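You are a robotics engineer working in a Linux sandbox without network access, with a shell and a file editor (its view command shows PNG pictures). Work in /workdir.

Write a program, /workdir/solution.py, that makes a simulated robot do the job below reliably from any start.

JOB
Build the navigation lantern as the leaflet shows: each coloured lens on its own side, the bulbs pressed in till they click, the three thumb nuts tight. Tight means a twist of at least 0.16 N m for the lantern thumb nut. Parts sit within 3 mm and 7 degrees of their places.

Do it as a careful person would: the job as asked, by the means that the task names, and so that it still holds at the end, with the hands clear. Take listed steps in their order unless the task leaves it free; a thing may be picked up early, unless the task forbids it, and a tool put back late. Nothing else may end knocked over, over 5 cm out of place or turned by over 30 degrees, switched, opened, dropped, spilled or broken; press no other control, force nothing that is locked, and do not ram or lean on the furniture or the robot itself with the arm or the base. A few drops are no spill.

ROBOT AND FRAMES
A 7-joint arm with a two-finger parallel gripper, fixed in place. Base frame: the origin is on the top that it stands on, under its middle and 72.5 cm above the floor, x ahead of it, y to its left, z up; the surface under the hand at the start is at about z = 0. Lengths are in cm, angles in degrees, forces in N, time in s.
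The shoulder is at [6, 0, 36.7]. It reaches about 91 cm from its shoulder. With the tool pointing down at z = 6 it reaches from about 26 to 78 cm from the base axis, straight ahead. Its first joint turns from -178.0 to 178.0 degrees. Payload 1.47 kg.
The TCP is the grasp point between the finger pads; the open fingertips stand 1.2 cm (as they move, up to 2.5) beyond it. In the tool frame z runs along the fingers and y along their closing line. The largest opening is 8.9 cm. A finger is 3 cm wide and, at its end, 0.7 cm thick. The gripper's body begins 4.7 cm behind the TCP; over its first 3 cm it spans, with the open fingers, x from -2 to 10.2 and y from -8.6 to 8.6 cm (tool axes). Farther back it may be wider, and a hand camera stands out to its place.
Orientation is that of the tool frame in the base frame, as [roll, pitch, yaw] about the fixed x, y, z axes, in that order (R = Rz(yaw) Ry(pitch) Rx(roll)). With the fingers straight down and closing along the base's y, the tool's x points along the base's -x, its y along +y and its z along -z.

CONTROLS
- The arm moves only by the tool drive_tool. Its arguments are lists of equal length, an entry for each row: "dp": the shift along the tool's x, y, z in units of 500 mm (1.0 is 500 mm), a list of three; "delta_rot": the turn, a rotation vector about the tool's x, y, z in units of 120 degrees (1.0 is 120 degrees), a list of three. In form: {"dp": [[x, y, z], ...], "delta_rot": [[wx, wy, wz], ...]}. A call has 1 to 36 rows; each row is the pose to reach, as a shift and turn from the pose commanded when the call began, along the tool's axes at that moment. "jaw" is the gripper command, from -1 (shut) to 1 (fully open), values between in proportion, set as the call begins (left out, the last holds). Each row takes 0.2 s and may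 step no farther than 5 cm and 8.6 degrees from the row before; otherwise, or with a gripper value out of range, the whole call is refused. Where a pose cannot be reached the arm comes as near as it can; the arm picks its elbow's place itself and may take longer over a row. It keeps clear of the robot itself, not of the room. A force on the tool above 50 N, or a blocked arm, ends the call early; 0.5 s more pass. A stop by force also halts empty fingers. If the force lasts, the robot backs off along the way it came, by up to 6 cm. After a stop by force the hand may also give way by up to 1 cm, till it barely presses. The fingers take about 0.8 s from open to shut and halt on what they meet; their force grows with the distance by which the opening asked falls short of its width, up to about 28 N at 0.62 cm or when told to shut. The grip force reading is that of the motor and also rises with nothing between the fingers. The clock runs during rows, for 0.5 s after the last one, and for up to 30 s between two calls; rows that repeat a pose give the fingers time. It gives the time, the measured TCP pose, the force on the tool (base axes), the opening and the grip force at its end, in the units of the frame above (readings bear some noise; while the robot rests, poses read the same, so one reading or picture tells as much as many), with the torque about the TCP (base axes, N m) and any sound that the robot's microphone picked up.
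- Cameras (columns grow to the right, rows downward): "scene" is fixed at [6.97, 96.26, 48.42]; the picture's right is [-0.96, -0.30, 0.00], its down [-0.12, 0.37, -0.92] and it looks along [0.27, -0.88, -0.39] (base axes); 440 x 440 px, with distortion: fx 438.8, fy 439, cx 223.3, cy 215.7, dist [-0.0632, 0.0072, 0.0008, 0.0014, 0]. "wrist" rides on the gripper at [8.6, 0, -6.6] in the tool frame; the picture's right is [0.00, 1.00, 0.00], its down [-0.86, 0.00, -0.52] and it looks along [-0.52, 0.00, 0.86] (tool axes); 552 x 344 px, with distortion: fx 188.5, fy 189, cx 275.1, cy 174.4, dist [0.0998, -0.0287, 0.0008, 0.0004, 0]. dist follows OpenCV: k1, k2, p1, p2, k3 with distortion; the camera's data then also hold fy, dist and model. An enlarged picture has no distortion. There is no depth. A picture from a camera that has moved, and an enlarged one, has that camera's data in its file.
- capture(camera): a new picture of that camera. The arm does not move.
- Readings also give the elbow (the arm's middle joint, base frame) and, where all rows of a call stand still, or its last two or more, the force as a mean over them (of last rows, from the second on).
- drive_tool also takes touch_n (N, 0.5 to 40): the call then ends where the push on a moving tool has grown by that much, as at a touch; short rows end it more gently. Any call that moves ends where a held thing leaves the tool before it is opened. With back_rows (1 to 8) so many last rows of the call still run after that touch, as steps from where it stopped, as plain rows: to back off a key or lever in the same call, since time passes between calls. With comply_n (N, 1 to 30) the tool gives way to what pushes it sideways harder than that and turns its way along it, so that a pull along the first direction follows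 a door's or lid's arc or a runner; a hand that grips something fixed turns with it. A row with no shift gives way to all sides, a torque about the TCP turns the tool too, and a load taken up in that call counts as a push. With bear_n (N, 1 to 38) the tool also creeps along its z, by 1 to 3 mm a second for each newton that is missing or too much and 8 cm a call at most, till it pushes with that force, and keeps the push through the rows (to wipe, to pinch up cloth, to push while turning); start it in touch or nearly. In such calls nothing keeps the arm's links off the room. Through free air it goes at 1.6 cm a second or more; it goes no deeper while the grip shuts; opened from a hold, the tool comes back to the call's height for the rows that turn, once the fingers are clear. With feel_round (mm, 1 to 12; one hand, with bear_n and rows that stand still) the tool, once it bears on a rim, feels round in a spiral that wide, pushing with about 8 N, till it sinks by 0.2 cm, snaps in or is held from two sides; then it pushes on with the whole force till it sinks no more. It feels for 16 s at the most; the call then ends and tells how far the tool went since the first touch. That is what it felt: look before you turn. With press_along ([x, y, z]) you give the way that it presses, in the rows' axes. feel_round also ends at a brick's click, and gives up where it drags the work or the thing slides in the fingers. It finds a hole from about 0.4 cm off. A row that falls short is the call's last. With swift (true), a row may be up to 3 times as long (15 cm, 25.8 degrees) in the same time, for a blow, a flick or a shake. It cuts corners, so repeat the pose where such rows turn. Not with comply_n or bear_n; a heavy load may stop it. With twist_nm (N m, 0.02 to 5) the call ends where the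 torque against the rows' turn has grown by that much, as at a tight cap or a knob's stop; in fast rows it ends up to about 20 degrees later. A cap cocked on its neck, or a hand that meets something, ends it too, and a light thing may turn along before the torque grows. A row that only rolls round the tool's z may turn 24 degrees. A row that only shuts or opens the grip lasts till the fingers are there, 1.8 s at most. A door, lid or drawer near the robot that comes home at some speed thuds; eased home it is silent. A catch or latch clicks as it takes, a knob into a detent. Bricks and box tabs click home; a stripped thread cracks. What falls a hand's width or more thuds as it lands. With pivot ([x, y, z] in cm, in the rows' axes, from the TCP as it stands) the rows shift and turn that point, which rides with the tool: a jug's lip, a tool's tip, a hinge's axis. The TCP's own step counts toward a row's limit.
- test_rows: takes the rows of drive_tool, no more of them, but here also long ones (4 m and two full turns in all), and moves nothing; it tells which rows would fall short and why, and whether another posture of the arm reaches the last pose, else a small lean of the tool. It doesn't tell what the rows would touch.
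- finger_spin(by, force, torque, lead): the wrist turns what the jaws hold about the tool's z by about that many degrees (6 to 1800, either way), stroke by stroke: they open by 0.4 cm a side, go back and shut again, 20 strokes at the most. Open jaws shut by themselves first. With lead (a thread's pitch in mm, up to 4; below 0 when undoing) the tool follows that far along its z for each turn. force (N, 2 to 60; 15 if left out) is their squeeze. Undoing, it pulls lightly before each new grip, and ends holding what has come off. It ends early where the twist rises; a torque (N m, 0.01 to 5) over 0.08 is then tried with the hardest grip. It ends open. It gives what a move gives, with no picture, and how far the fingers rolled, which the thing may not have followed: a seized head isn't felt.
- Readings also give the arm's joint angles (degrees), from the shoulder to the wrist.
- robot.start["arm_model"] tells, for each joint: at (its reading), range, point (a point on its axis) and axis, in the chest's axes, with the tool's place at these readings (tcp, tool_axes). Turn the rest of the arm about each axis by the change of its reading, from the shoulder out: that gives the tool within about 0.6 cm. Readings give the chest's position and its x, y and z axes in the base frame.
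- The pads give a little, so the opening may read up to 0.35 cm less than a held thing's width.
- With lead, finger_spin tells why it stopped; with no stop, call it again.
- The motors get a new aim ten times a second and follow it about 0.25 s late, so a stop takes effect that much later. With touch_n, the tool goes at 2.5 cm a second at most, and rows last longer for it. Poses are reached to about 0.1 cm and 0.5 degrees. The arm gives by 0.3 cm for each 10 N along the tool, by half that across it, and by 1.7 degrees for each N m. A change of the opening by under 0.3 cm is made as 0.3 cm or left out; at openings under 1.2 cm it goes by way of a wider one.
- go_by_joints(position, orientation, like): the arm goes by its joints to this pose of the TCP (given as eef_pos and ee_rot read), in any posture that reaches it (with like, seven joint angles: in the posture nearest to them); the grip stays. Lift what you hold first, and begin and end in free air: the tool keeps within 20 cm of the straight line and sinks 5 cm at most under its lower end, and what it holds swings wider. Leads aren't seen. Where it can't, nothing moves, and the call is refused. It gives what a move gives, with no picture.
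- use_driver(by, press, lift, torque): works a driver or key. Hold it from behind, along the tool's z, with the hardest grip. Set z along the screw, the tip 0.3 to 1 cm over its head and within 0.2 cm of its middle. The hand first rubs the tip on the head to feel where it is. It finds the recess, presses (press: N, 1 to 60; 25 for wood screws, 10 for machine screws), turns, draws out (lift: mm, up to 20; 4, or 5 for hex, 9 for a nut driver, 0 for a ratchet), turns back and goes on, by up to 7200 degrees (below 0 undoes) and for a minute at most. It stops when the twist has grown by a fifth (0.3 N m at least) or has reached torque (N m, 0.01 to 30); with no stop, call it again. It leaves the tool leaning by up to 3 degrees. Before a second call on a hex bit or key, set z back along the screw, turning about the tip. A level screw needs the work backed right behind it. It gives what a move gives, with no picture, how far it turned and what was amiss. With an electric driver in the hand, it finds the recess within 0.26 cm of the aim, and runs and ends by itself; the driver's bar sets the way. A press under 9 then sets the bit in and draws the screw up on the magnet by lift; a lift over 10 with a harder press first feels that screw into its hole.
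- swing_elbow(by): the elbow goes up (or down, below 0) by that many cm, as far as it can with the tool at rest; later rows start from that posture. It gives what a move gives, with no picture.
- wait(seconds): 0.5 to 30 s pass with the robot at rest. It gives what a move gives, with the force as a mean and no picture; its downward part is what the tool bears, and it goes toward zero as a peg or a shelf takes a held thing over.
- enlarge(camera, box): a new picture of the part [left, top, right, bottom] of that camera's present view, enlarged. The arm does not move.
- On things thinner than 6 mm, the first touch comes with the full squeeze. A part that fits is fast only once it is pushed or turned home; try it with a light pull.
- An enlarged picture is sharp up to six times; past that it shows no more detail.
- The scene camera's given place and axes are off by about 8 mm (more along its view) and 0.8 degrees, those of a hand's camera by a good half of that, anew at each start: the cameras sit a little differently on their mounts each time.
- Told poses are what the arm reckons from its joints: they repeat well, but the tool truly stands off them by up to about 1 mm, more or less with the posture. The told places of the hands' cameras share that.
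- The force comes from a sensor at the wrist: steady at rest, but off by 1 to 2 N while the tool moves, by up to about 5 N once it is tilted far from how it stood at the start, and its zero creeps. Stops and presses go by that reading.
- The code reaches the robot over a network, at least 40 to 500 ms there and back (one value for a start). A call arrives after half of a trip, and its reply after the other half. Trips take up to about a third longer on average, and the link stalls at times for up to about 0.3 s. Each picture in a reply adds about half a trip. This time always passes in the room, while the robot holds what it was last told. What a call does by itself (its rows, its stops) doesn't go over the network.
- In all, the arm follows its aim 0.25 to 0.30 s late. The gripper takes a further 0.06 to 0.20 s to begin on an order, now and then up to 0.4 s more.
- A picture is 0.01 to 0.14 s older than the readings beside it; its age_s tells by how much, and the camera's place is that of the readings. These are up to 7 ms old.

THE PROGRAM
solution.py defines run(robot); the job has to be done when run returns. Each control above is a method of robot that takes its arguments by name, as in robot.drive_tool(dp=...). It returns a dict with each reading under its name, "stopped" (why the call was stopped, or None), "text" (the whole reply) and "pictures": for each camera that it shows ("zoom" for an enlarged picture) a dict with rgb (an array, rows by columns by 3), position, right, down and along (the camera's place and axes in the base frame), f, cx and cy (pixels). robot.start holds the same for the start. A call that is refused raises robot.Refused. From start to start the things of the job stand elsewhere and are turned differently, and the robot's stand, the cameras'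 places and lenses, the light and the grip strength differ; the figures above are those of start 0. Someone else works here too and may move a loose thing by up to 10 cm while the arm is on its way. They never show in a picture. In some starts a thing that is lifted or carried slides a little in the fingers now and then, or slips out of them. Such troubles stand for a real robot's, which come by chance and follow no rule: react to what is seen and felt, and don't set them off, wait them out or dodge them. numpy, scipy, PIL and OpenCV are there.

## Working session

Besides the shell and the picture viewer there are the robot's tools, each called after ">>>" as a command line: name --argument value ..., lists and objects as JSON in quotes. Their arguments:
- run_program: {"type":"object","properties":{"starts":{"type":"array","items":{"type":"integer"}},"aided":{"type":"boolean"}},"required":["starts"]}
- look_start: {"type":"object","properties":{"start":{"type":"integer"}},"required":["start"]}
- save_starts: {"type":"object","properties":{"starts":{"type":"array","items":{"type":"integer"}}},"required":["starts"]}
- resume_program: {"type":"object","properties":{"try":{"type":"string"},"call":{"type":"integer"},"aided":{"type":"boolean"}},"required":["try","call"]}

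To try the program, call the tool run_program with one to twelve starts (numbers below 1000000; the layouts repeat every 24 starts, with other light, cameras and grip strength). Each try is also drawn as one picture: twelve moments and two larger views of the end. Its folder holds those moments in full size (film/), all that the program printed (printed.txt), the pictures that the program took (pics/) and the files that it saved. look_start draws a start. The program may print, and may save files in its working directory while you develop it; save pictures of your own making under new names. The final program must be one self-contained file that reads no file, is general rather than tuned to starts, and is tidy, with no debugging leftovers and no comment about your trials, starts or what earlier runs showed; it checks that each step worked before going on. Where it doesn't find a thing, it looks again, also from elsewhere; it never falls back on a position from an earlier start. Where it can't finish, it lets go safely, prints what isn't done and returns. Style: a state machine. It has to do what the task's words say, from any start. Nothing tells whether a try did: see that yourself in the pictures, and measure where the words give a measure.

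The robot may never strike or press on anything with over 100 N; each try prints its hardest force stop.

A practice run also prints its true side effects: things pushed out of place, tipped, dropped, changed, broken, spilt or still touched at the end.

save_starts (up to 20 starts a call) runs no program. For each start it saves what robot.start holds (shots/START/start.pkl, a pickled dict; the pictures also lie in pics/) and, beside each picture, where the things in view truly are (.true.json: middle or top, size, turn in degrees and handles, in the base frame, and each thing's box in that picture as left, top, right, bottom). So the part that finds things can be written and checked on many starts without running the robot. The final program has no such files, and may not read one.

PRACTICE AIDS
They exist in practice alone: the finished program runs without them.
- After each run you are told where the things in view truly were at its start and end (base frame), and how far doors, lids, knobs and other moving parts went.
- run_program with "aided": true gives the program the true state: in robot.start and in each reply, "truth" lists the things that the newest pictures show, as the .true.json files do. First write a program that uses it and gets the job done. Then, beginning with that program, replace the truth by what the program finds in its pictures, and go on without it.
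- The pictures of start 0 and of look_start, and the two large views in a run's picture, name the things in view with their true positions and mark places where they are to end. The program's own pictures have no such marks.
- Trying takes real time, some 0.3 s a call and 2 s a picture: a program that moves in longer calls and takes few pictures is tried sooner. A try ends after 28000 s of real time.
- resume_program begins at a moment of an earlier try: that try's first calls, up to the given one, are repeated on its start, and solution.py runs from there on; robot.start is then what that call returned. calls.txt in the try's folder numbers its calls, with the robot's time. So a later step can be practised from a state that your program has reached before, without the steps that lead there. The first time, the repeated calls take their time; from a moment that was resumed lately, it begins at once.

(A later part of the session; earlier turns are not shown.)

```bash
cd /workdir; ls -la . src dev; wc -l src/*; cat dev/mk.sh; cat src/a_head.py src/b_arm.py
```

```text
.:
total 140
drwxr-xr-x  8 agent agent  4096 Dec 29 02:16 .
drwxr-xr-x 22 root  root   4096 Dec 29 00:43 ..
drwxr-xr-x  2 agent agent  4096 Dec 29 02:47 dev
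-rw-r--r--  1 agent agent 65783 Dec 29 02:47 lib.py
drwxr-xr-x  2 agent agent  4096 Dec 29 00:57 pics
drwxr-xr-x 29 agent agent  4096 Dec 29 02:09 runs
drwxr-xr-x 26 agent agent  4096 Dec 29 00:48 shots
-rw-r--r--  1 agent agent 33517 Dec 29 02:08 solution.py
drwxr-xr-x  2 agent agent  4096 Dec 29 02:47 src
drwxr-xr-x  3 agent agent  4096 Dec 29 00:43 start0
-rw-r--r--  1 agent agent   570 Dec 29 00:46 tl.py

dev:
total 364
drwxr-xr-x 2 agent agent  4096 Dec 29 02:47 .
drwxr-xr-x 8 agent agent  4096 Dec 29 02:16 ..
-rw-r--r-- 1 agent agent  2378 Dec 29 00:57 ba0.py
-rw-r--r-- 1 agent agent  2320 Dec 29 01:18 ba1.py
-rw-r--r-- 1 agent agent  1106 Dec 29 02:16 cal.py
-rw-r--r-- 1 agent agent   440 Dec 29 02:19 cal0.pkl
-rw-r--r-- 1 agent agent   440 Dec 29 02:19 cal1.pkl
-rw-r--r-- 1 agent agent   440 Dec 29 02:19 cal11.pkl
-rw-r--r-- 1 agent agent   440 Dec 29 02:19 cal17.pkl
-rw-r--r-- 1 agent agent   440 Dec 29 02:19 cal2.pkl
-rw-r--r-- 1 agent agent  1706 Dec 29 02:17 cal2.py
-rw-r--r-- 1 agent agent   440 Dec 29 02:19 cal3.pkl
-rw-r--r-- 1 agent agent  1008 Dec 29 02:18 cal3.py
-rw-r--r-- 1 agent agent   440 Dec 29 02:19 cal4.pkl
-rw-r--r-- 1 agent agent  1340 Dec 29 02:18 cal4.py
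-rw-r--r-- 1 agent agent  1171 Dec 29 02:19 cal5.py
-rw-r--r-- 1 agent agent   440 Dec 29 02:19 cal6.pkl
-rw-r--r-- 1 agent agent   440 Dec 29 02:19 cal8.pkl
-rw-r--r-- 1 agent agent  2640 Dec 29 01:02 chain.py
-rw-r--r-- 1 agent agent  2053 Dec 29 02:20 col.py
-rw-r--r-- 1 agent agent  3049 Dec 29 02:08 collect.py
-rw-r--r-- 1 agent agent  1681 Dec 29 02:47 debug.py
-rw-r--r-- 1 agent agent  2252 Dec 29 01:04 exp.py
-rw-r--r-- 1 agent agent  1217 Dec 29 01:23 exp2.py
-rw-r--r-- 1 agent agent  1742 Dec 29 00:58 geo1.py
-rw-r--r-- 1 agent agent  1152 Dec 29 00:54 grid.py
-rw-r--r-- 1 agent agent   965 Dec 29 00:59 kin0.py
-rw-r--r-- 1 agent agent  1038 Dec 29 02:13 ld.py
-rw-r--r-- 1 agent agent  1214 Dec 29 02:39 lf.py
-rwxr-xr-x 1 agent agent   265 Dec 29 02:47 mk.sh
-rw-r--r-- 1 agent agent  2603 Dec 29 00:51 mot.py
-rw-r--r-- 1 agent agent 67655 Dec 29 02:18 obs.pkl
-rw-r--r-- 1 agent agent  1717 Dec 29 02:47 off.py
-rw-r--r-- 1 agent agent  2376 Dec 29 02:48 parts0.pkl
-rw-r--r-- 1 agent agent  2376 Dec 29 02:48 parts1.pkl
-rw-r--r-- 1 agent agent  2376 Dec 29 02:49 parts11.pkl
-rw-r--r-- 1 agent agent  2376 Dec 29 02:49 parts17.pkl
-rw-r--r-- 1 agent agent  2540 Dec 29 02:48 parts2.pkl
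-rw-r--r-- 1 agent agent  2376 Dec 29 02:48 parts3.pkl
-rw-r--r-- 1 agent agent  2376 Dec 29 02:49 parts4.pkl
-rw-r--r-- 1 agent agent  2376 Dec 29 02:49 parts6.pkl
-rw-r--r-- 1 agent agent  2376 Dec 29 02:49 parts8.pkl
-rw-r--r-- 1 agent agent   278 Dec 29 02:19 pb0.pkl
-rw-r--r-- 1 agent agent   278 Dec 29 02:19 pb1.pkl
-rw-r--r-- 1 agent agent   278 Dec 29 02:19 pb11.pkl
-rw-r--r-- 1 agent agent   278 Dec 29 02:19 pb17.pkl
-rw-r--r-- 1 agent agent   278 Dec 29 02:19 pb2.pkl
-rw-r--r-- 1 agent agent   278 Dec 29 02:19 pb3.pkl
-rw-r--r-- 1 agent agent   278 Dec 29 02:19 pb4.pkl
-rw-r--r-- 1 agent agent   278 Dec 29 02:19 pb6.pkl
-rw-r--r-- 1 agent agent   278 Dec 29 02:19 pb8.pkl
-rw-r--r-- 1 agent agent   440 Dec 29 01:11 pk.py
-rw-r--r-- 1 agent agent  1065 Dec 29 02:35 sc1.py
-rw-r--r-- 1 agent agent  1682 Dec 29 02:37 sc2.py
-rw-r--r-- 1 agent agent 36715 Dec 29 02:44 sc3.pkl
-rw-r--r-- 1 agent agent  1702 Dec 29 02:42 sc3.py
-rw-r--r-- 1 agent agent   922 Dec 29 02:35 scenery0.pkl
-rw-r--r-- 1 agent agent   922 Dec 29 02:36 scenery1.pkl
-rw-r--r-- 1 agent agent   922 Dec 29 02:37 scenery11.pkl
-rw-r--r-- 1 agent agent   922 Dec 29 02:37 scenery17.pkl
-rw-r--r-- 1 agent agent   922 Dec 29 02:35 scenery2.pkl
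-rw-r--r-- 1 agent agent   922 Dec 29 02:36 scenery3.pkl
-rw-r--r-- 1 agent agent   922 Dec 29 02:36 scenery4.pkl
-rw-r--r-- 1 agent agent   922 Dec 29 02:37 scenery6.pkl
-rw-r--r-- 1 agent agent   922 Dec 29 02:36 scenery8.pkl
-rw-r--r-- 1 agent agent   471 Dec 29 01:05 sheet.py
-rw-r--r-- 1 agent agent  1026 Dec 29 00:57 vis0.py

src:
total 84
drwxr-xr-x 2 agent agent  4096 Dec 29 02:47 .
drwxr-xr-x 8 agent agent  4096 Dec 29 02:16 ..
-rw-r--r-- 1 agent agent  2678 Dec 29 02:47 a_head.py
-rw-r--r-- 1 agent agent  7926 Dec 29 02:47 b_arm.py
-rw-r--r-- 1 agent agent 13888 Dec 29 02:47 c_shapes.py
-rw-r--r-- 1 agent agent  3135 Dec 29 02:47 d_world.py
-rw-r--r-- 1 agent agent  3920 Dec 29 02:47 e_camera.py
-rw-r--r-- 1 agent agent  9642 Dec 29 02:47 f_fit.py
-rw-r--r-- 1 agent agent  5488 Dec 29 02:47 g_motion.py
-rw-r--r-- 1 agent agent  9586 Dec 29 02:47 h_scout.py
-rw-r--r-- 1 agent agent  7839 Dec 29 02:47 i_plan.py
   97 src/a_head.py
  155 src/b_arm.py
  249 src/c_shapes.py
   74 src/d_world.py
   81 src/e_camera.py
  161 src/f_fit.py
   98 src/g_motion.py
  178 src/h_scout.py
  152 src/i_plan.py
 1245 total
#!/bin/bash
# lib.py always; "d": solution.py with logging; "f": final solution.py
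cd /workdir; cat src/[a-z]_*.py dev/debug.py > lib.py
if [ "$1" = d ]; then cp lib.py solution.py; fi
if [ "$1" = f ]; then cat src/[a-z]_*.py | grep -v '# DEBUG$' > solution.py; fi
"""Builds the navigation lantern as its leaflet shows.

The wrist camera is calibrated on the lantern's base, and every thing is found by fitting the edges of its known
shape to pictures. A state machine then takes the leaflet's steps in order: find a part, plan a grasp (setting the
part down to grasp it anew where need be), pick it, check it in the fingers, seat it by touch and check it again.

Lengths are in cm and angles in degrees. A pose is a 4 x 4 matrix.
"""
import functools
import itertools
import math
from collections import Counter, namedtuple
from enum import Enum

import cv2
import numpy as np
from numpy.linalg import inv, norm
from scipy.ndimage import gaussian_filter1d
from scipy.spatial import cKDTree
from scipy.spatial.transform import Rotation


class Setback(Exception):
    """A step did not work and may be tried again."""


class Stuck(Exception):
    """The job cannot be finished."""


# ---------------------------------------------------------------------------------------------------------- poses

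def rigid(position=(0, 0, 0), turn=(0, 0, 0)):
    """The pose of a position and a rotation vector."""
    pose = np.eye(4)
    pose[:3, :3] = cv2.Rodrigues(np.radians(np.array(turn, float)))[0]
    pose[:3, 3] = position
    return pose


def shift(x=0.0, y=0.0, z=0.0):
    return rigid((x, y, z))


def roll(angle):
    return rigid(turn=(angle, 0, 0))


def pitch(angle):
    return rigid(turn=(0, angle, 0))


def spin(angle):
    return rigid(turn=(0, 0, angle))


def apply(pose, points):
    return np.asarray(points, float) @ pose[:3, :3].T + pose[:3, 3]


def unit(vectors):
    return vectors / (norm(vectors, axis=-1, keepdims=True) + 1e-12)


def polar(radius, angle, z=0.0):
    radius, angle, z = np.broadcast_arrays(radius, np.radians(angle), z)
    return np.stack([radius * np.cos(angle), radius * np.sin(angle), z], -1)


def bearing(vector):
    return math.degrees(math.atan2(vector[1], vector[0]))


def angle_between(a, b):
    return np.degrees(np.arccos(np.clip(np.sum(unit(a) * unit(b), -1), -1, 1)))


def turn_of(pose):
    return Rotation.from_matrix(pose[:3, :3]).as_rotvec(degrees=True)


def gap(a, b):
    """The distance and the angle between two poses."""
    step = inv(a) @ b
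    return norm(step[:3, 3]), norm(turn_of(step))


def line(a, b, step, turn=7.5):
    """Evenly spaced poses after a, up to and including b."""
    distance, angle = gap(a, b)
    count = max(1, math.ceil(distance / step - 1e-6), math.ceil(angle / turn))
    way = inv(a) @ b
    return [a @ rigid(way[:3, 3] * k / count, turn_of(way) * k / count) for k in range(1, count + 1)]


UP = np.array([0.0, 0.0, 1.0])
DOWN = roll(180)


# ------------------------------------------------------------------------------------------------------------ arm

FULL_OPENING = 8.89


def tip_reach(opening):
    """How far the fingertips, which swing on links, stand beyond the TCP."""
    return math.sqrt(5.5 ** 2 - (opening / 2 - 0.9) ** 2) - 3.0


def hand_boxes(narrow, wide):
    """The hand in the tool frame, its fingers anywhere between two openings: low corners, high corners, margins."""
    near, far = sorted([tip_reach(narrow), tip_reach(wide)])
    inner, outer = narrow / 2, wide / 2
    finger = [(1.5, inner, outer + 0.75, near - 1.3, far, 0.1),
              (1.5, inner, outer + 1.3, near - 4.1, far - 1.3, 0.15),
              (1.5, inner, outer + 2.0, near - 5.4, far - 3.8, 0.3),
              (0.8, inner + 1, min(outer + 3.6, 8.6), -6.0, far - 4.8, 0.3),
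              (0.8, inner + 1, min(outer + 5.2, 8.6), -7.5, far - 5.8, 0.3)]
    boxes = [(-x, y0, z0, x, y1, z1, margin) for x, a, b, z0, z1, margin in finger for y0, y1 in ((a, b), (-b, -a))]
    boxes += [(-2.4, -5.3, -8.3, 2.4, 5.3, -4.7, 0.3),
              (-3.75, -5.3, -15.3, 3.75, 5.3, -8.3, 0.4),
              (-5.7, -1.8, -12.0, -3.4, 1.8, -8.2, 0.5),
              (7.2, -1.5, -10.2, 11.0, 1.5, -6.3, 0.6),
              (3.5, -1.5, -13.0, 8.2, 1.5, -9.0, 0.5),
              (-4.6, -4.6, -30.0, 4.6, 4.6, -15.3, 1.0)]
    boxes = np.array(boxes)
    return boxes[:, :3], boxes[:, 3:6], boxes[:, 6]


class Chain:
    """The arm's kinematics, for many postures at once."""

    def __init__(self, start):
        model, chest = start['arm_model'], np.array(start['chest position'])
        self.at = np.array(model['at'])
        self.axes = unit(np.array(model['axis']))
        self.points = np.array(model['point']) + chest
        self.shoulder = self.points[0]
        self.tool = rigid(np.array(model['tcp']) + chest, turn_of(np.array(model['tool_axes']).T))
        self.low, self.high = np.array(model['range']).T + [[6, 62, 6, 15, 6, 6, 4], [-6, -15, -6, 1, -6, -6, -4]]

    def forward(self, joints):
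        """The tool's poses, and a point on each joint's axis with its direction."""
        link = np.tile(np.eye(4), (len(joints), 1, 1))
        points, axes = [], []
        for point, axis, angle in zip(self.points, self.axes, np.radians(joints - self.at).T):
            points.append(link[:, :3, :3] @ point + link[:, :3, 3])
            axes.append(link[:, :3, :3] @ axis)
            cross, angle = np.cross(np.eye(3), axis), angle[:, None, None]
            link[:, :3, :3] = link[:, :3, :3] @ (np.eye(3) + np.sin(angle) * cross + (1 - np.cos(angle)) * cross @ cross)
            link[:, :3, 3] = points[-1] - link[:, :3, :3] @ point
        return link @ self.tool, np.stack(points, 1), np.stack(axes, 1)

    def postures(self, poses, seed=None):
        """Elbow-up joint angles for the poses, and for each the strain: infinite where it is out of reach."""
        poses = np.reshape(poses, (-1, 4, 4))
        joints = self.first_guess(poses) if seed is None else np.tile(seed, (len(poses), 1))
        for _ in range(20):
            at, points, axes = self.forward(joints)
            twist = Rotation.from_matrix(poses[:, :3, :3] @ at[:, :3, :3].transpose(0, 2, 1)).as_rotvec()
            error = np.concatenate([poses[:, :3, 3] - at[:, :3, 3], 20 * twist], 1)
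            if abs(error).max() < 0.01:
                break
            slope = np.concatenate([np.cross(axes, at[:, None, :3, 3] - points), 20 * axes], 2)
            slope[:, 2] = 0
            step = np.degrees(slope @ np.linalg.solve(slope.transpose(0, 2, 1) @ slope + np.eye(6), error[..., None]))
            joints = joints + step[..., 0] * np.minimum(1, 25 / (abs(step).max(1) + 1e-9))
        if seed is None:
            joints[:, 6] = (joints[:, 6] + 180) % 360 - 180
        room = np.minimum(joints - self.low, self.high - joints)
        strain = np.clip(1 - room / [20, 15, 20, 6, 20, 20, 25], 0, 1).sum(1) + abs(joints[:, 6]) / 400
        return joints, np.where((room.min(1) > 0) & (norm(error, axis=1) < 0.1), strain, np.inf)

    def first_guess(self, poses):
        wrist = poses[:, :3, 3] - 20 * poses[:, :3, 2] - self.shoulder
        stretch = np.clip((norm(wrist[:, :2], axis=1) - 20) / 50, 0, 1)
        joints = np.zeros((len(poses), 7))
        joints[:, 0] = np.degrees(np.arctan2(wrist[:, 1], wrist[:, 0]))
        joints[:, 1], joints[:, 3] = 70 * stretch ** 2 - 10, 170 - 110 * stretch
        joints[:, 5] = 180 - joints[:, 1] - joints[:, 3]
        turn = self.forward(joints)[0][:, :3, :3].transpose(0, 2, 1) @ poses[:, :3, :3]
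        joints[:, 6] = np.degrees(np.arctan2(turn[:, 1, 0] - turn[:, 0, 1], turn[:, 0, 0] + turn[:, 1, 1]))
        return joints


class Arm:
    """Drives the robot, and keeps its newest readings and the pose last commanded (the aim)."""

    def __init__(self, robot):
        self.robot = robot
        self.chain = Chain(robot.start)
        self.read(robot.start)
        self.aim = self.pose

    def read(self, reply):
        self.pose = rigid(reply['eef_pos'], Rotation.from_euler('xyz', reply['ee_rot'], True).as_rotvec(True))
        self.joints = np.array(reply['joint angles'])
        self.opening = reply['opening']
        self.force = np.array(reply.get('mean force', reply['ft_force']))
        self.text = reply['text']
        DEBUG.reply(reply)  # DEBUG
        return reply

    def rows(self, poses, **options):
        steps = [inv(self.aim) @ pose for pose in poses]
        return self.read(self.robot.drive_tool(dp=[list(step[:3, 3] / 50) for step in steps],
                                               delta_rot=[list(turn_of(step) / 120) for step in steps], **options))

    def drive(self, waypoints, step=4.6, **options):
        """Goes through the waypoints in straight lines; False if it ended early."""
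        poses = [pose for a, b in zip([self.aim] + waypoints, waypoints) for pose in line(a, b, step)]
        for first in range(0, len(poses), 20):
            part = poses[first:first + 20]
            reply = self.rows(part, **options)
            if reply['stopped'] or 'stopped in row' in self.text or 'out of reach' in self.text:
                self.halt_on([self.aim] + part)
                return False
            self.aim = part[-1]
            if 'snap' in self.text and gap(self.aim, self.pose)[0] > 0.2:
                self.halt_on(part)
                return False
        return True

    def halt_on(self, poses):
        """After an early end the aim lies on the path, beside the tool."""
        path = [pose for a, b in zip(poses, poses[1:] + poses[-1:]) for pose in [a] + line(a, b, 0.03)]
        nearest = min(path, key=lambda pose: norm(pose[:3, 3] - self.pose[:3, 3]))
        distance, angle = gap(nearest, self.pose)
        self.aim = nearest if distance < 0.25 and angle < 1.5 else self.pose

    def settle(self, pose, joints):
        """Takes a pose by the joints, which makes the aim exact and undoes any drift of the elbow."""
        try:
            self.read(self.robot.go_by_joints(
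                position=list(pose[:3, 3]), like=list(joints),
                orientation=list(Rotation.from_matrix(pose[:3, :3]).as_euler('xyz', True))))
        except self.robot.Refused:
            return False
        self.aim = pose if gap(pose, self.pose)[0] < 0.3 else self.pose
        return True

    def jaw(self, opening):
        self.rows([self.aim], jaw=float(np.clip(2 * opening / FULL_OPENING - 1, -1, 1)))

    def rest(self):
        self.read(self.robot.wait(seconds=0.5))

    def screw(self, angle, torque):
        """Turns the nut between the fingers clockwise: how far they rolled, and whether it took the torque."""
        reply = self.read(self.robot.finger_spin(by=float(angle), torque=torque, lead=THREAD_PITCH * 10))
        self.aim = self.pose
        return reply['fingers rolled'], 'rose to the torque' in self.text
```

```bash
cd /workdir; cat src/c_shapes.py src/d_world.py src/e_camera.py
```

```text
# --------------------------------------------------------------------------------------------------------- shapes

# A tint weighs the logarithms of red, green and blue so that it is higher on a thing than beside it. Its steps
# depend neither on the exposure nor on the colour cast.
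WHITE, DARK, RED, GREEN = (0, 0, 1), (-0.3, -0.4, -0.3), (0.6, -0.6, 0), (-0.6, 0.6, 0)
BRASS, YELLOW, BLUE, SLATE, WOOD = (0.3, 0.4, -1), (0, 1, -1), (-1, 0, 1), (-1, -2, 2), (1, 0, -1)
LIGHT, ANY = (0.5, 0.5, 0), (0, 0, 0)

BOARD_TOP, PLATE_TOP, FLOOR_TOP, SOCKET_TOP = 0.9, 1.2, 3.4, 4.6
DECK_SEAT, DECK_TOP, TOP_SEAT, NUT_SEAT, ROD_TOP = 7.9, 8.4, 12.9, 13.4, 15.0
ROD_RADIUS, SOCKET_RADIUS, SCREEN_RADIUS, THREAD_PITCH = 5.4, 2.8, 2.76, 0.1
RODS = (0.0, 112.5, -112.5)
PORT, STERN, STARBOARD = 56.25, 180.0, -56.25
HOLDERS = [(-11.0, y) for y in (-7.5, 0.5, 8.5)]
CUPS = [(-5.0, y) for y in (-8.5, -2.5, 3.5, 9.5)]


def spread(a, b, spacing):
    return np.linspace(a, b, max(2, math.ceil(abs(b - a) / spacing) + 1))


def block(xs, ys, zs, spacing=0.4):
    """Points on the faces of a box."""
    grid = np.stack(np.meshgrid(*[spread(*span, spacing) for span in (xs, ys, zs)], indexing='ij'), -1)
    outside = np.ones(grid.shape[:3], bool)
    outside[1:-1, 1:-1, 1:-1] = False
    return grid[outside]


def tube(inner, outer, low, high, half=180.0, at=(0, 0), spacing=0.4):
    """Points on the faces of a tube, or of its sector within half degrees of the x axis."""
    rings = [polar(r, spread(-half, half, math.degrees(spacing / max(r, 0.2))), z)
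             for r in spread(inner, outer, spacing) for z in spread(low, high, spacing)
             if r in (inner, outer) or z in (low, high)]
    return np.concatenate(rings) + [at[0], at[1], 0]


def edge(points, face, side, tint, marking):
    """Rows that describe an edge: point, the normals of the two faces that meet there, tint, and a flag.

    A marking shows whenever its first face is in view; any other edge shows only as part of the outline.
    """
    return np.hstack([points, *[np.broadcast_to(v, points.shape) for v in (face, side, tint)],
                      np.full((len(points), 1), float(marking))])


def around(radius, half=180.0):
    count = int(np.clip(radius * half / 8, 24, 60))
    return (np.arange(count) + 0.5) / count * 2 * half - half


def rim(radius, z, tint, face=1, side=1, marking=False, half=180.0, at=(0, 0)):
    """A round edge between a flat face (1 up, -1 down) and a curved one (1 outward, -1 inward)."""
    angles = around(radius, half)
    return edge(polar(radius, angles, z) + [at[0], at[1], 0], face * UP, side * polar(1, angles), tint, marking)


def flank(radius, heights, tint, half=180.0, at=(0, 0)):
    """The lines along a cylinder, two of which are its outline from any side."""
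    angles = np.arange(-half + 5, half, 10)
    return np.concatenate([edge(polar(radius, angles, z) + [at[0], at[1], 0], polar(1, angles - 5),
                                polar(1, angles + 5), tint, False) for z in heights])


def band(radius, z, side, tint):
    """The border of a stripe round a cylinder."""
    angles = around(radius)
    return edge(polar(radius, angles, z), polar(1, angles), side * UP, tint, True)


def straight(a, b, face, side, tint, marking=False, count=12):
    return edge(np.linspace(a, b, count + 2)[1:-1], face, side, tint, marking)


def rectangle(xs, ys, z, tint, face=1, marking=False, counts=(12, 12)):
    """The four edges of a level face."""
    return np.concatenate(
        [straight((xs[0], y, z), (xs[1], y, z), face * UP, (0, s, 0), tint, marking, counts[0])
         for y, s in zip(ys, (-1, 1))] +
        [straight((x, ys[0], z), (x, ys[1], z), face * UP, (s, 0, 0), tint, marking, counts[1])
         for x, s in zip(xs, (-1, 1))])


def ring_face(inner, outer, z, tint, face=1, half=180.0, at=(0, 0)):
    return np.concatenate([rim(outer, z, tint, face, 1, True, half, at), rim(inner, z, tint, face, -1, True, half, at)])


def brick(xs, ys, zs, tint):
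    """The twelve edges of a box."""
    return np.concatenate([rectangle(xs, ys, z, tint, face, counts=(12, 3)) for z, face in zip(zs, (-1, 1))] +
                          [straight((x, y, zs[0]), (x, y, zs[1]), (s, 0, 0), (0, t, 0), tint)
                           for x, s in zip(xs, (-1, 1)) for y, t in zip(ys, (-1, 1))])


# A paint bounds the logarithms of red over green, green over blue, and green. Its patch has a size and a height.
Paint = namedtuple('Paint', 'low high size height')
# A grip: a point between the pads, their closing line, the width there, how far the tips should pass the point,
# and a cost that ranks it.
Grip = namedtuple('Grip', 'point closing width depth cost')


class Shape:
    """A kind of thing. Its own z is up, and zero at its foot.

    It has points on its surface, edges and a paint to find it by, the ways it may lie (rests), the ways to grip it,
    and the turns that leave it alike. A round shape is alike in any turn about its z; a slab is a flat top.
    """

    def __init__(self, name, solids, edges, paint, rests=(), grips=(), alike=(), round_=False, slab=None):
        self.name, self.paint, self.grips, self.round, self.slab = name, paint, list(grips), round_, slab
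        self.cloud, self.edges = np.concatenate(solids), np.concatenate(edges)
        self.middle = (self.cloud.min(0) + self.cloud.max(0)) / 2
        self.radius = norm(self.cloud - self.middle, axis=1).max()
        self.rests = [np.eye(4)] + list(rests)
        self.alike = [shift(*self.middle) @ turn @ shift(*-self.middle) for turn in [np.eye(4), *alike]]

    def lying(self, turn, spot):
        """The pose in which it is so turned and touches the level of the spot, its middle right over the spot."""
        foot = 0.0 if self.slab else apply(turn, self.cloud)[:, 2].min()
        return shift(*(spot - apply(turn, self.middle) * [1, 1, 0] - foot * UP)) @ turn

    def standard(self, pose):
        """Of the poses that look like this one the most upright, made quite upright if it nearly is."""
        pose = max((pose @ turn for turn in self.alike), key=lambda other: other[2, 2])
        axis, middle = pose[:3, 2], apply(pose, self.middle)
        tilt = angle_between(axis, UP)
        if tilt < math.degrees(0.12 / self.radius):
            turn = spin(bearing(pose[:3, 0]))
        elif self.round:
            turn = spin(bearing(axis)) @ pitch(tilt)
        else:
            return pose
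        return shift(*middle) @ turn @ shift(*-self.middle)


def across(z, width, depth, cost=0.0):
    """Grips across the z axis from all sides."""
    return [Grip(z * UP, polar(1, angle), width, depth, cost) for angle in range(0, 180, 15)]


def sector_lens(name, half, tint, paint, markings=()):
    edges = list(markings) + [flank(5.6, spread(0.5, 4.0, 0.5), tint, half)]
    edges += [rim(r, z, tint, face, side, half=half - 1) for r, side in ((5.2, -1), (5.6, 1))
              for z, face in ((0, -1), (4.5, 1))]
    for end in (-half, half):
        along = polar(1, end + math.copysign(90, end))
        edges += [straight(polar(5.2, end, z), polar(5.6, end, z), face * UP, along, tint, count=3)
                  for z, face in ((0, -1), (4.5, 1))]
        edges += [straight(polar(r, end), polar(r, end, 4.5), polar(side, end), along, tint)
                  for r, side in ((5.2, -1), (5.6, 1))]
    grips = [Grip(polar(5.28, angle, 3.9), polar(1, angle), 0.64, 0.9, abs(angle) / 25) for angle in range(-30, 31, 10)]
    return Shape(name, [tube(5.2, 5.6, 0, 4.5, half)], edges, paint, [pitch(90), pitch(-90)], grips, [roll(180)])


def disc(name, tint, solids, edges, paint, grips):
    holes = [rim(0.36, 0.5, ANY, 1, -1, True, at=polar(ROD_RADIUS, angle)) for angle in RODS]
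    return Shape(name, [tube(0, 6.6, 0, 0.5)] + solids, [rim(6.6, 0.5, tint), rim(6.6, 0, tint, -1)] + holes + edges,
                 paint, grips=grips)


def board(name, rails, solids, edges):
    border = block((-14, 14), (-13, 13), (BOARD_TOP, BOARD_TOP))
    return Shape(name, [border[(abs(border[:, :2]) > [13.9, 12.9]).any(1)]] + solids +
                 [block((x - 0.2, x + 0.2), (-0.2, 11.8), (1.2, 1.6)) for x in rails],
                 [rectangle((-14, 14), (-13, 13), z, WOOD, face, counts=(24, 24))
                  for z, face in ((BOARD_TOP, 1), (0.1, -1))] + edges,
                 Paint((0.1, 0.24, 4.8), (0.26, 0.45, 5.5), 16, 1), slab=(14, 13, BOARD_TOP))


def lantern_base():
    sockets = [polar(SOCKET_RADIUS, angle) for angle in (PORT, STERN, STARBOARD)]
    rods = [polar(ROD_RADIUS, angle) for angle in RODS]
    border = block((-8.5, 8.5), (-8, 8), (PLATE_TOP, PLATE_TOP))
    solids = [border[(abs(border[:, :2]) > [8.4, 7.9]).any(1)], tube(0, 6.5, 3.0, FLOOR_TOP, spacing=0.5),
              tube(6.4, 6.5, 1.6, 3.0), tube(4.85, 5.95, 3.9, 4.0), tube(0, 0.8, 4.1, 4.2)]
    solids += [tube(0.8, 1.13, 3.8, SOCKET_TOP, at=at) for at in sockets]
    solids += [tube(0.3, 0.3, 4.0, ROD_TOP, at=at, spacing=0.3) for at in rods]
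    solids += [apply(spin(angle), block((2.85, 4.25), (-0.5, 0.5), (4.2, 5.0))) for angle in RODS]
    rings = [ring_face(0.775, 1.125, SOCKET_TOP, WHITE, at=at) for at in sockets]
    plate = [rectangle((7.0, 8.35), (-4.55, 4.55), PLATE_TOP, (0.6, 0, 0), marking=True, counts=(4, 16)),
             rectangle((-8.5, 8.5), (-8, 8), PLATE_TOP + 0.05, BLUE, counts=(24, 24)),
             rectangle((-8.5, 8.5), (-8, 8), 0.25, BLUE, -1, counts=(24, 24))]
    blue = Paint((-0.55, -0.36, 4.2), (-0.26, -0.16, 5.1), 13, 1.2)
    return (Shape('lantern base', solids, rings + plate, blue, slab=(8.5, 8, PLATE_TOP)),
            Shape('sockets', solids, rings, WHITE_PAINT))


def leaflet():
    """A sloping sheet, known by its border and its dark pictures."""
    pictures = [(y, x) for x in (21.3, 12.8, 4.3) for y in (15.2, 5.1, -5.0, -15.0)][:9] + [(2.6, 5.0)]
    edges = np.concatenate([rectangle((0, 29.7), (-21, 21), 0, ANY, marking=True),
                            rectangle((1.2, 7.8), (-15.8, -9.4), 0, DARK, marking=True)] +
                           [rim(2.3, 0, DARK, marking=True, at=(x, y))[::2] for y, x in pictures])
    slope = shift(z=0.4) @ pitch(-60)
    edges[:, :9] = np.hstack([apply(slope, edges[:, :3]), apply(pitch(-60), edges[:, 3:6]),
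                              apply(pitch(-60), edges[:, 6:9])])
    return Shape('leaflet', [apply(slope, block((-0.4, 29.7), (-21, 21), (0, 0), 0.7))], [edges],
                 Paint((-0.04, -0.01, 4.9), (0.05, 0.09, 5.45), 16, 12))


WHITE_PAINT = Paint((-0.035, -0.04, 5.33), (0.07, 0.12, 6), 3, 4)
BASE, SOCKETS = lantern_base()
LEAFLET = leaflet()
LENS_BOARD = board('lens board', (3.0, 9.0), [], [])
PARTS_BOARD = board(
    'parts board', (3.85, 9.85),
    [tube(0.81, 1.17, 1.3, 1.7, at=at) for at in CUPS] +
    [block((x + s * 0.3, x + s * 0.68), (y - 1.2, y + 1.2), (1.3, 2.2)) for x, y in HOLDERS for s in (-1, 1)],
    [ring_face(0.81, 1.17, 1.7, WHITE, at=at) for at in CUPS])
BRUSH = Shape(
    'brush', [block((-8.3, 8.3), (-3.1, 3.1), (0, 2), 0.6), block((-7.7, 7.7), (-2.5, 2.5), (2, 4.6), 0.6)],
    [rim(0.47, 4.4, LIGHT, marking=True, at=(1.19 * i, 1.25 * (j - 1.5)))[(i + j) % 4::4]
     for i in range(-6, 7) for j in range(4)], Paint((-0.08, 0.12, 4.9), (0.08, 1.5, 6), 7, 4.4))
BULB = Shape(
    'bulb', [tube(0, 0.7, 0, 1.6), tube(0, 0.8, 1.6, 3.6)],
    [band(0.81, z + s * 0.15, s, YELLOW) for z in (2.05, 2.6, 3.15) for s in (-1, 1)] +
    [flank(0.81, (2.0, 2.1, 2.55, 2.65, 3.1, 3.2), ANY), flank(0.8, (1.75, 2.33, 2.88, 3.42), WHITE),
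     flank(0.7, (0.25, 0.6, 0.95, 1.3), ANY), band(0.8, 1.6, -1, ANY), rim(0.78, 3.56, WHITE), rim(0.68, 0.02, ANY, -1)],
    Paint((-0.08, 0.2, 5.1), (0.085, 2, 6), 1, 2), [pitch(a) for a in (90, 70, 110, 180)],
    across(2.6, 1.6, 0.6) + [Grip(1.8 * UP, UP, 3.6, 0.55, 1.0)], round_=True)
SCREEN = Shape(
    'light screen', [block((-1.85, 1.85), (-0.15, 0.15), (0, 4.3))],
    [rectangle((-1.85, 1.85), (-0.15, 0.15), 4.3, BLUE, marking=True, counts=(12, 3)),
     brick((-1.85, 1.85), (-0.15, 0.15), (0, 4.3), ANY)],
    Paint((-0.12, -0.12, 4.2), (0.22, 0.32, 4.9), 2, 2.5), [roll(90)],
    [Grip(3.5 * UP, np.array([0, 1, 0]), 0.3, 0.7, 0), Grip(3.2 * UP, np.array([1, 0, 0]), 3.7, 0.7, 1.5)],
    [spin(180), roll(180), pitch(180)])
RED_LENS = sector_lens('red port lens', 47.25, RED, Paint((0.7, -0.2, 3), (3, 0.7, 5), 3, 3.3))
GREEN_LENS = sector_lens('green starboard lens', 47.25, GREEN, Paint((-3, 0.35, 3.8), (-0.48, 2, 6), 3, 3.3))
WHITE_LENS = sector_lens('white stern lens', 58.5, ANY, WHITE_PAINT,
                         [ring_face(5.2, 5.6, z, WHITE, face, 57.5) for z, face in ((0, -1), (4.5, 1))])
DECK = disc('middle deck', DARK, [tube(2.9, 3.15, 0.8, 0.9), tube(0.8, 1.13, 0.9, 1.9)],
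            [ring_face(0.775, 1.125, 1.9, WHITE)], Paint((-0.12, -0.15, 3.5), (0.05, 0.03, 4.55), 7, 2),
            across(1.3, 2.2, 0.6))
ROUND_LENS = Shape(
    'round anchor lens', [tube(2.38, 2.8, 0, 4.5)],
    [ring_face(2.38, 2.8, 4.5, WHITE), ring_face(2.38, 2.8, 0, WHITE, -1), rim(2.8, 0, ANY, -1),
     flank(2.8, spread(0.9, 3.6, 0.3), ANY)], WHITE_PAINT, [pitch(90), pitch(13)], across(3.4, 5.6, 1.0),
    [roll(180)], round_=True)
TOP = disc('lantern top', SLATE, [tube(0, 1.2, 0.9, 2.5)], [rim(1.17, 2.47, ANY), flank(1.2, (1.0, 1.5, 2.0), ANY)],
           Paint((-0.13, -0.16, 4.5), (0.01, -0.025, 5.2), 7, 2), across(1.6, 2.4, 0.7))
NUT = Shape(
    'thumb nut', [tube(0.33, 0.73, 0, 0.4), tube(0.33, 1.2, 0.4, 1.5)],
    [rim(1.16, 1.5, BRASS), rim(1.16, 0.4, BRASS, -1), flank(1.18, spread(0.55, 1.35, 0.2), BRASS),
     rim(0.32, 1.5, ANY, 1, -1, True), rim(0.32, 0, ANY, -1, -1, True), rim(0.72, 0, ANY, -1, 1, True)],
    Paint((0.08, 0.55, 3.5), (0.6, 2, 5.1), 1.3, 1.8), [pitch(a) for a in (90, 25, 50, 135, 180)],
    across(0.95, 2.35, 0.55) + across(1.25, 2.35, 0.4, 1.0) + [Grip(0.75 * UP, UP, 1.5, 0.6, 1.5)], round_=True)


# ---------------------------------------------------------------------------------------------------------- world

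class Thing:
    def __init__(self, shape, pose):
        self.shape, self.pose = shape, pose

    @property
    def middle(self):
        return apply(self.pose, self.shape.middle)

    @property
    def cloud(self):
        return apply(self.pose, self.shape.cloud)

    @property
    def tilt(self):
        return angle_between(self.pose[:3, 2], UP)


WORKSPACE = np.array([[-25, -95, 0], [90, 95, 50]])
STAND = np.concatenate([block((9, 13.2), (-12.7, 12.7), (6, 10), 0.6), block((-8, 9), (-12.7, 12.7), (6, 10), 1.0),
                        tube(6.5, 6.5, 10, 40, at=(6, 0), spacing=1.2)])


class Obstacles:
    """The things, and the robot's stand, as something to keep clear of and to look past."""

    def __init__(self, things):
        self.things = things
        self.slabs = [(inv(thing.pose), thing.shape.slab) for thing in things if thing.shape.slab]
        self.cloud = np.concatenate([STAND] + [thing.cloud for thing in things])
        self.tree = cKDTree(self.cloud)

    def floor(self, points):
        """The height of the table, board or plate under the points."""
        height = np.zeros(points.shape[:-1])
        for to_slab, (length, width, top) in self.slabs:
            height[(abs(apply(to_slab, points)[..., :2]) < [length, width]).all(-1)] = top
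        return height

    def distance(self, points, limit=5.0):
        """How far each point is from everything, up to the limit."""
        return np.minimum(np.minimum(self.tree.query(points, distance_upper_bound=limit)[0], limit),
                          points[..., 2] - self.floor(points))

    def hand_room(self, pose, narrow, wide, limit=3.0):
        """The hand's clearance beyond its margins, up to the limit."""
        low, high, margin = hand_boxes(narrow, wide)
        corners = apply(pose, np.where(CORNERS, high[:, None], low[:, None]))
        room = ((corners[..., 2] - self.floor(corners)).min(1) - margin).min()
        if room < 0:
            return room
        points = apply(inv(pose), self.cloud)
        points = points[((points > low.min(0) - limit) & (points < high.max(0) + limit)).all(1)]
        if len(points):
            outside = np.maximum(low[:, None] - points, points - high[:, None])
            room = min(room, (norm(np.maximum(outside, 0), axis=2).min(1) - margin).min())
        return min(room, limit)

    def link_room(self, chain, joints):
        """The clearance of the forearm and the wrist."""
        points = chain.forward(np.atleast_2d(joints))[1]
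        elbow, wrist = points[:, 3], points[:, 5]
        return self.distance(np.concatenate([wrist + k * (elbow - wrist) for k in (0, 0.15, 0.3, 0.5)]), 10).min() - 6

    def hides(self, points, eye):
        """Which of the points cannot be seen from the eye."""
        rays = points[:, None] + unit(eye - points)[:, None] * np.arange(0.7, 18, 0.4)[:, None]
        return np.isfinite(self.tree.query(rays, distance_upper_bound=0.32)[0]).any(1)


CORNERS = np.array(list(itertools.product((False, True), repeat=3)))


# --------------------------------------------------------------------------------------------------------- camera

class Camera:
    """The wrist camera: its told place on the tool, and the correction to that which calibration finds."""

    def __init__(self, robot, arm):
        self.robot, self.arm = robot, arm
        first = robot.start['pictures']['wrist']
        self.f, self.centre = first['f'], np.array([first['cx'], first['cy']])
        self.size = np.array(first['rgb'].shape[1::-1])
        self.mounts = [inv(arm.pose) @ told_pose(first)]
        self.mount, self.correction = self.mounts[0], np.eye(4)

    def shoot(self, point, radius):
        """An enlarged picture of what lies within the radius of the point.

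        The camera's told place is steadier than the tool's, so the arm takes its bearings from each picture.
        """
        x, y, depth = apply(inv(self.arm.pose @ self.mount @ self.correction), point)
        depth = max(depth, 3.0)
        middle = np.clip(self.centre + self.f * np.array([x, y]) / depth, 30, self.size - 30)
        half = max(self.f * radius / depth * (1 + (x * x + y * y) / depth ** 2), 30)
        box = np.concatenate([np.maximum(middle - half, 0), np.minimum(middle + half, self.size)])
        shot = self.robot.enlarge(camera='wrist', box=[int(v) for v in box])['pictures']['zoom']
        if self.arm.pose is not self.arm.aim:
            self.mounts.append(inv(self.arm.pose) @ told_pose(shot))
            mean = np.mean(self.mounts, 0)
            self.mount = rigid(mean[:3, 3], turn_of(mean))
        self.arm.pose = self.arm.aim = told_pose(shot) @ inv(self.mount)
        return Picture(shot, self, self.arm.pose, self.arm.opening)


def told_pose(shot):
    return rigid(shot['position'], turn_of(np.column_stack([shot['right'], shot['down'], shot['along']])))


class Picture:
    """An enlarged picture, as the logarithm of its colours."""

    def __init__(self, shot, camera, tool, opening):
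        self.log = np.log(shot['rgb'].astype(np.float32) + 12)
        self.f, self.centre = shot['f'], np.array([shot['cx'], shot['cy']])
        self.size = np.array(self.log.shape[1::-1])
        self.told, self.camera, self.tool, self.opening = told_pose(shot), camera, tool, opening
        self.number = DEBUG.number()  # DEBUG

    @property
    def pose(self):
        return self.told @ self.camera.correction

    @property
    def eye(self):
        return self.pose[:3, 3]

    def project(self, points, pose=None):
        """The pixels and depths of the points."""
        seen = apply(inv(self.pose if pose is None else pose), points)
        depth = np.maximum(seen[..., 2], 1.0)
        return self.centre + self.f * seen[..., :2] / depth[..., None], depth

    def sample(self, pixels, image=None):
        return cv2.remap(self.log if image is None else image, pixels.astype(np.float32), None, cv2.INTER_LINEAR,
                         borderMode=cv2.BORDER_REPLICATE)

    def on_level(self, pixels, height):
        """The points at that height which the pixels show."""
        rays = np.insert((pixels - self.centre) / self.f, 2, 1, axis=-1) @ self.pose[:3, :3].T
        return self.eye + rays * (height - self.eye[2]) / np.minimum(rays[..., 2:], -0.01)

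    def shows(self, points, border=4):
        """Which of the points are in the picture and not behind a finger."""
        pixels, depth = self.project(points)
        inside = ((pixels > border) & (pixels < self.size - border)).all(-1) & (depth > 1)
        low, high, _ = hand_boxes(self.opening + 0.15, self.opening + 0.3)
        eye = apply(inv(self.tool), self.eye)
        rays = apply(inv(self.tool), points)[..., None, :] - eye + 1e-9
        a, b = (low[:12] - eye) / rays, (high[:12] - eye) / rays
        enter, leave = np.minimum(a, b).max(-1), np.maximum(a, b).min(-1)
        return inside & ~((enter < leave) & (enter < 1) & (leave > 0)).any(-1)
```

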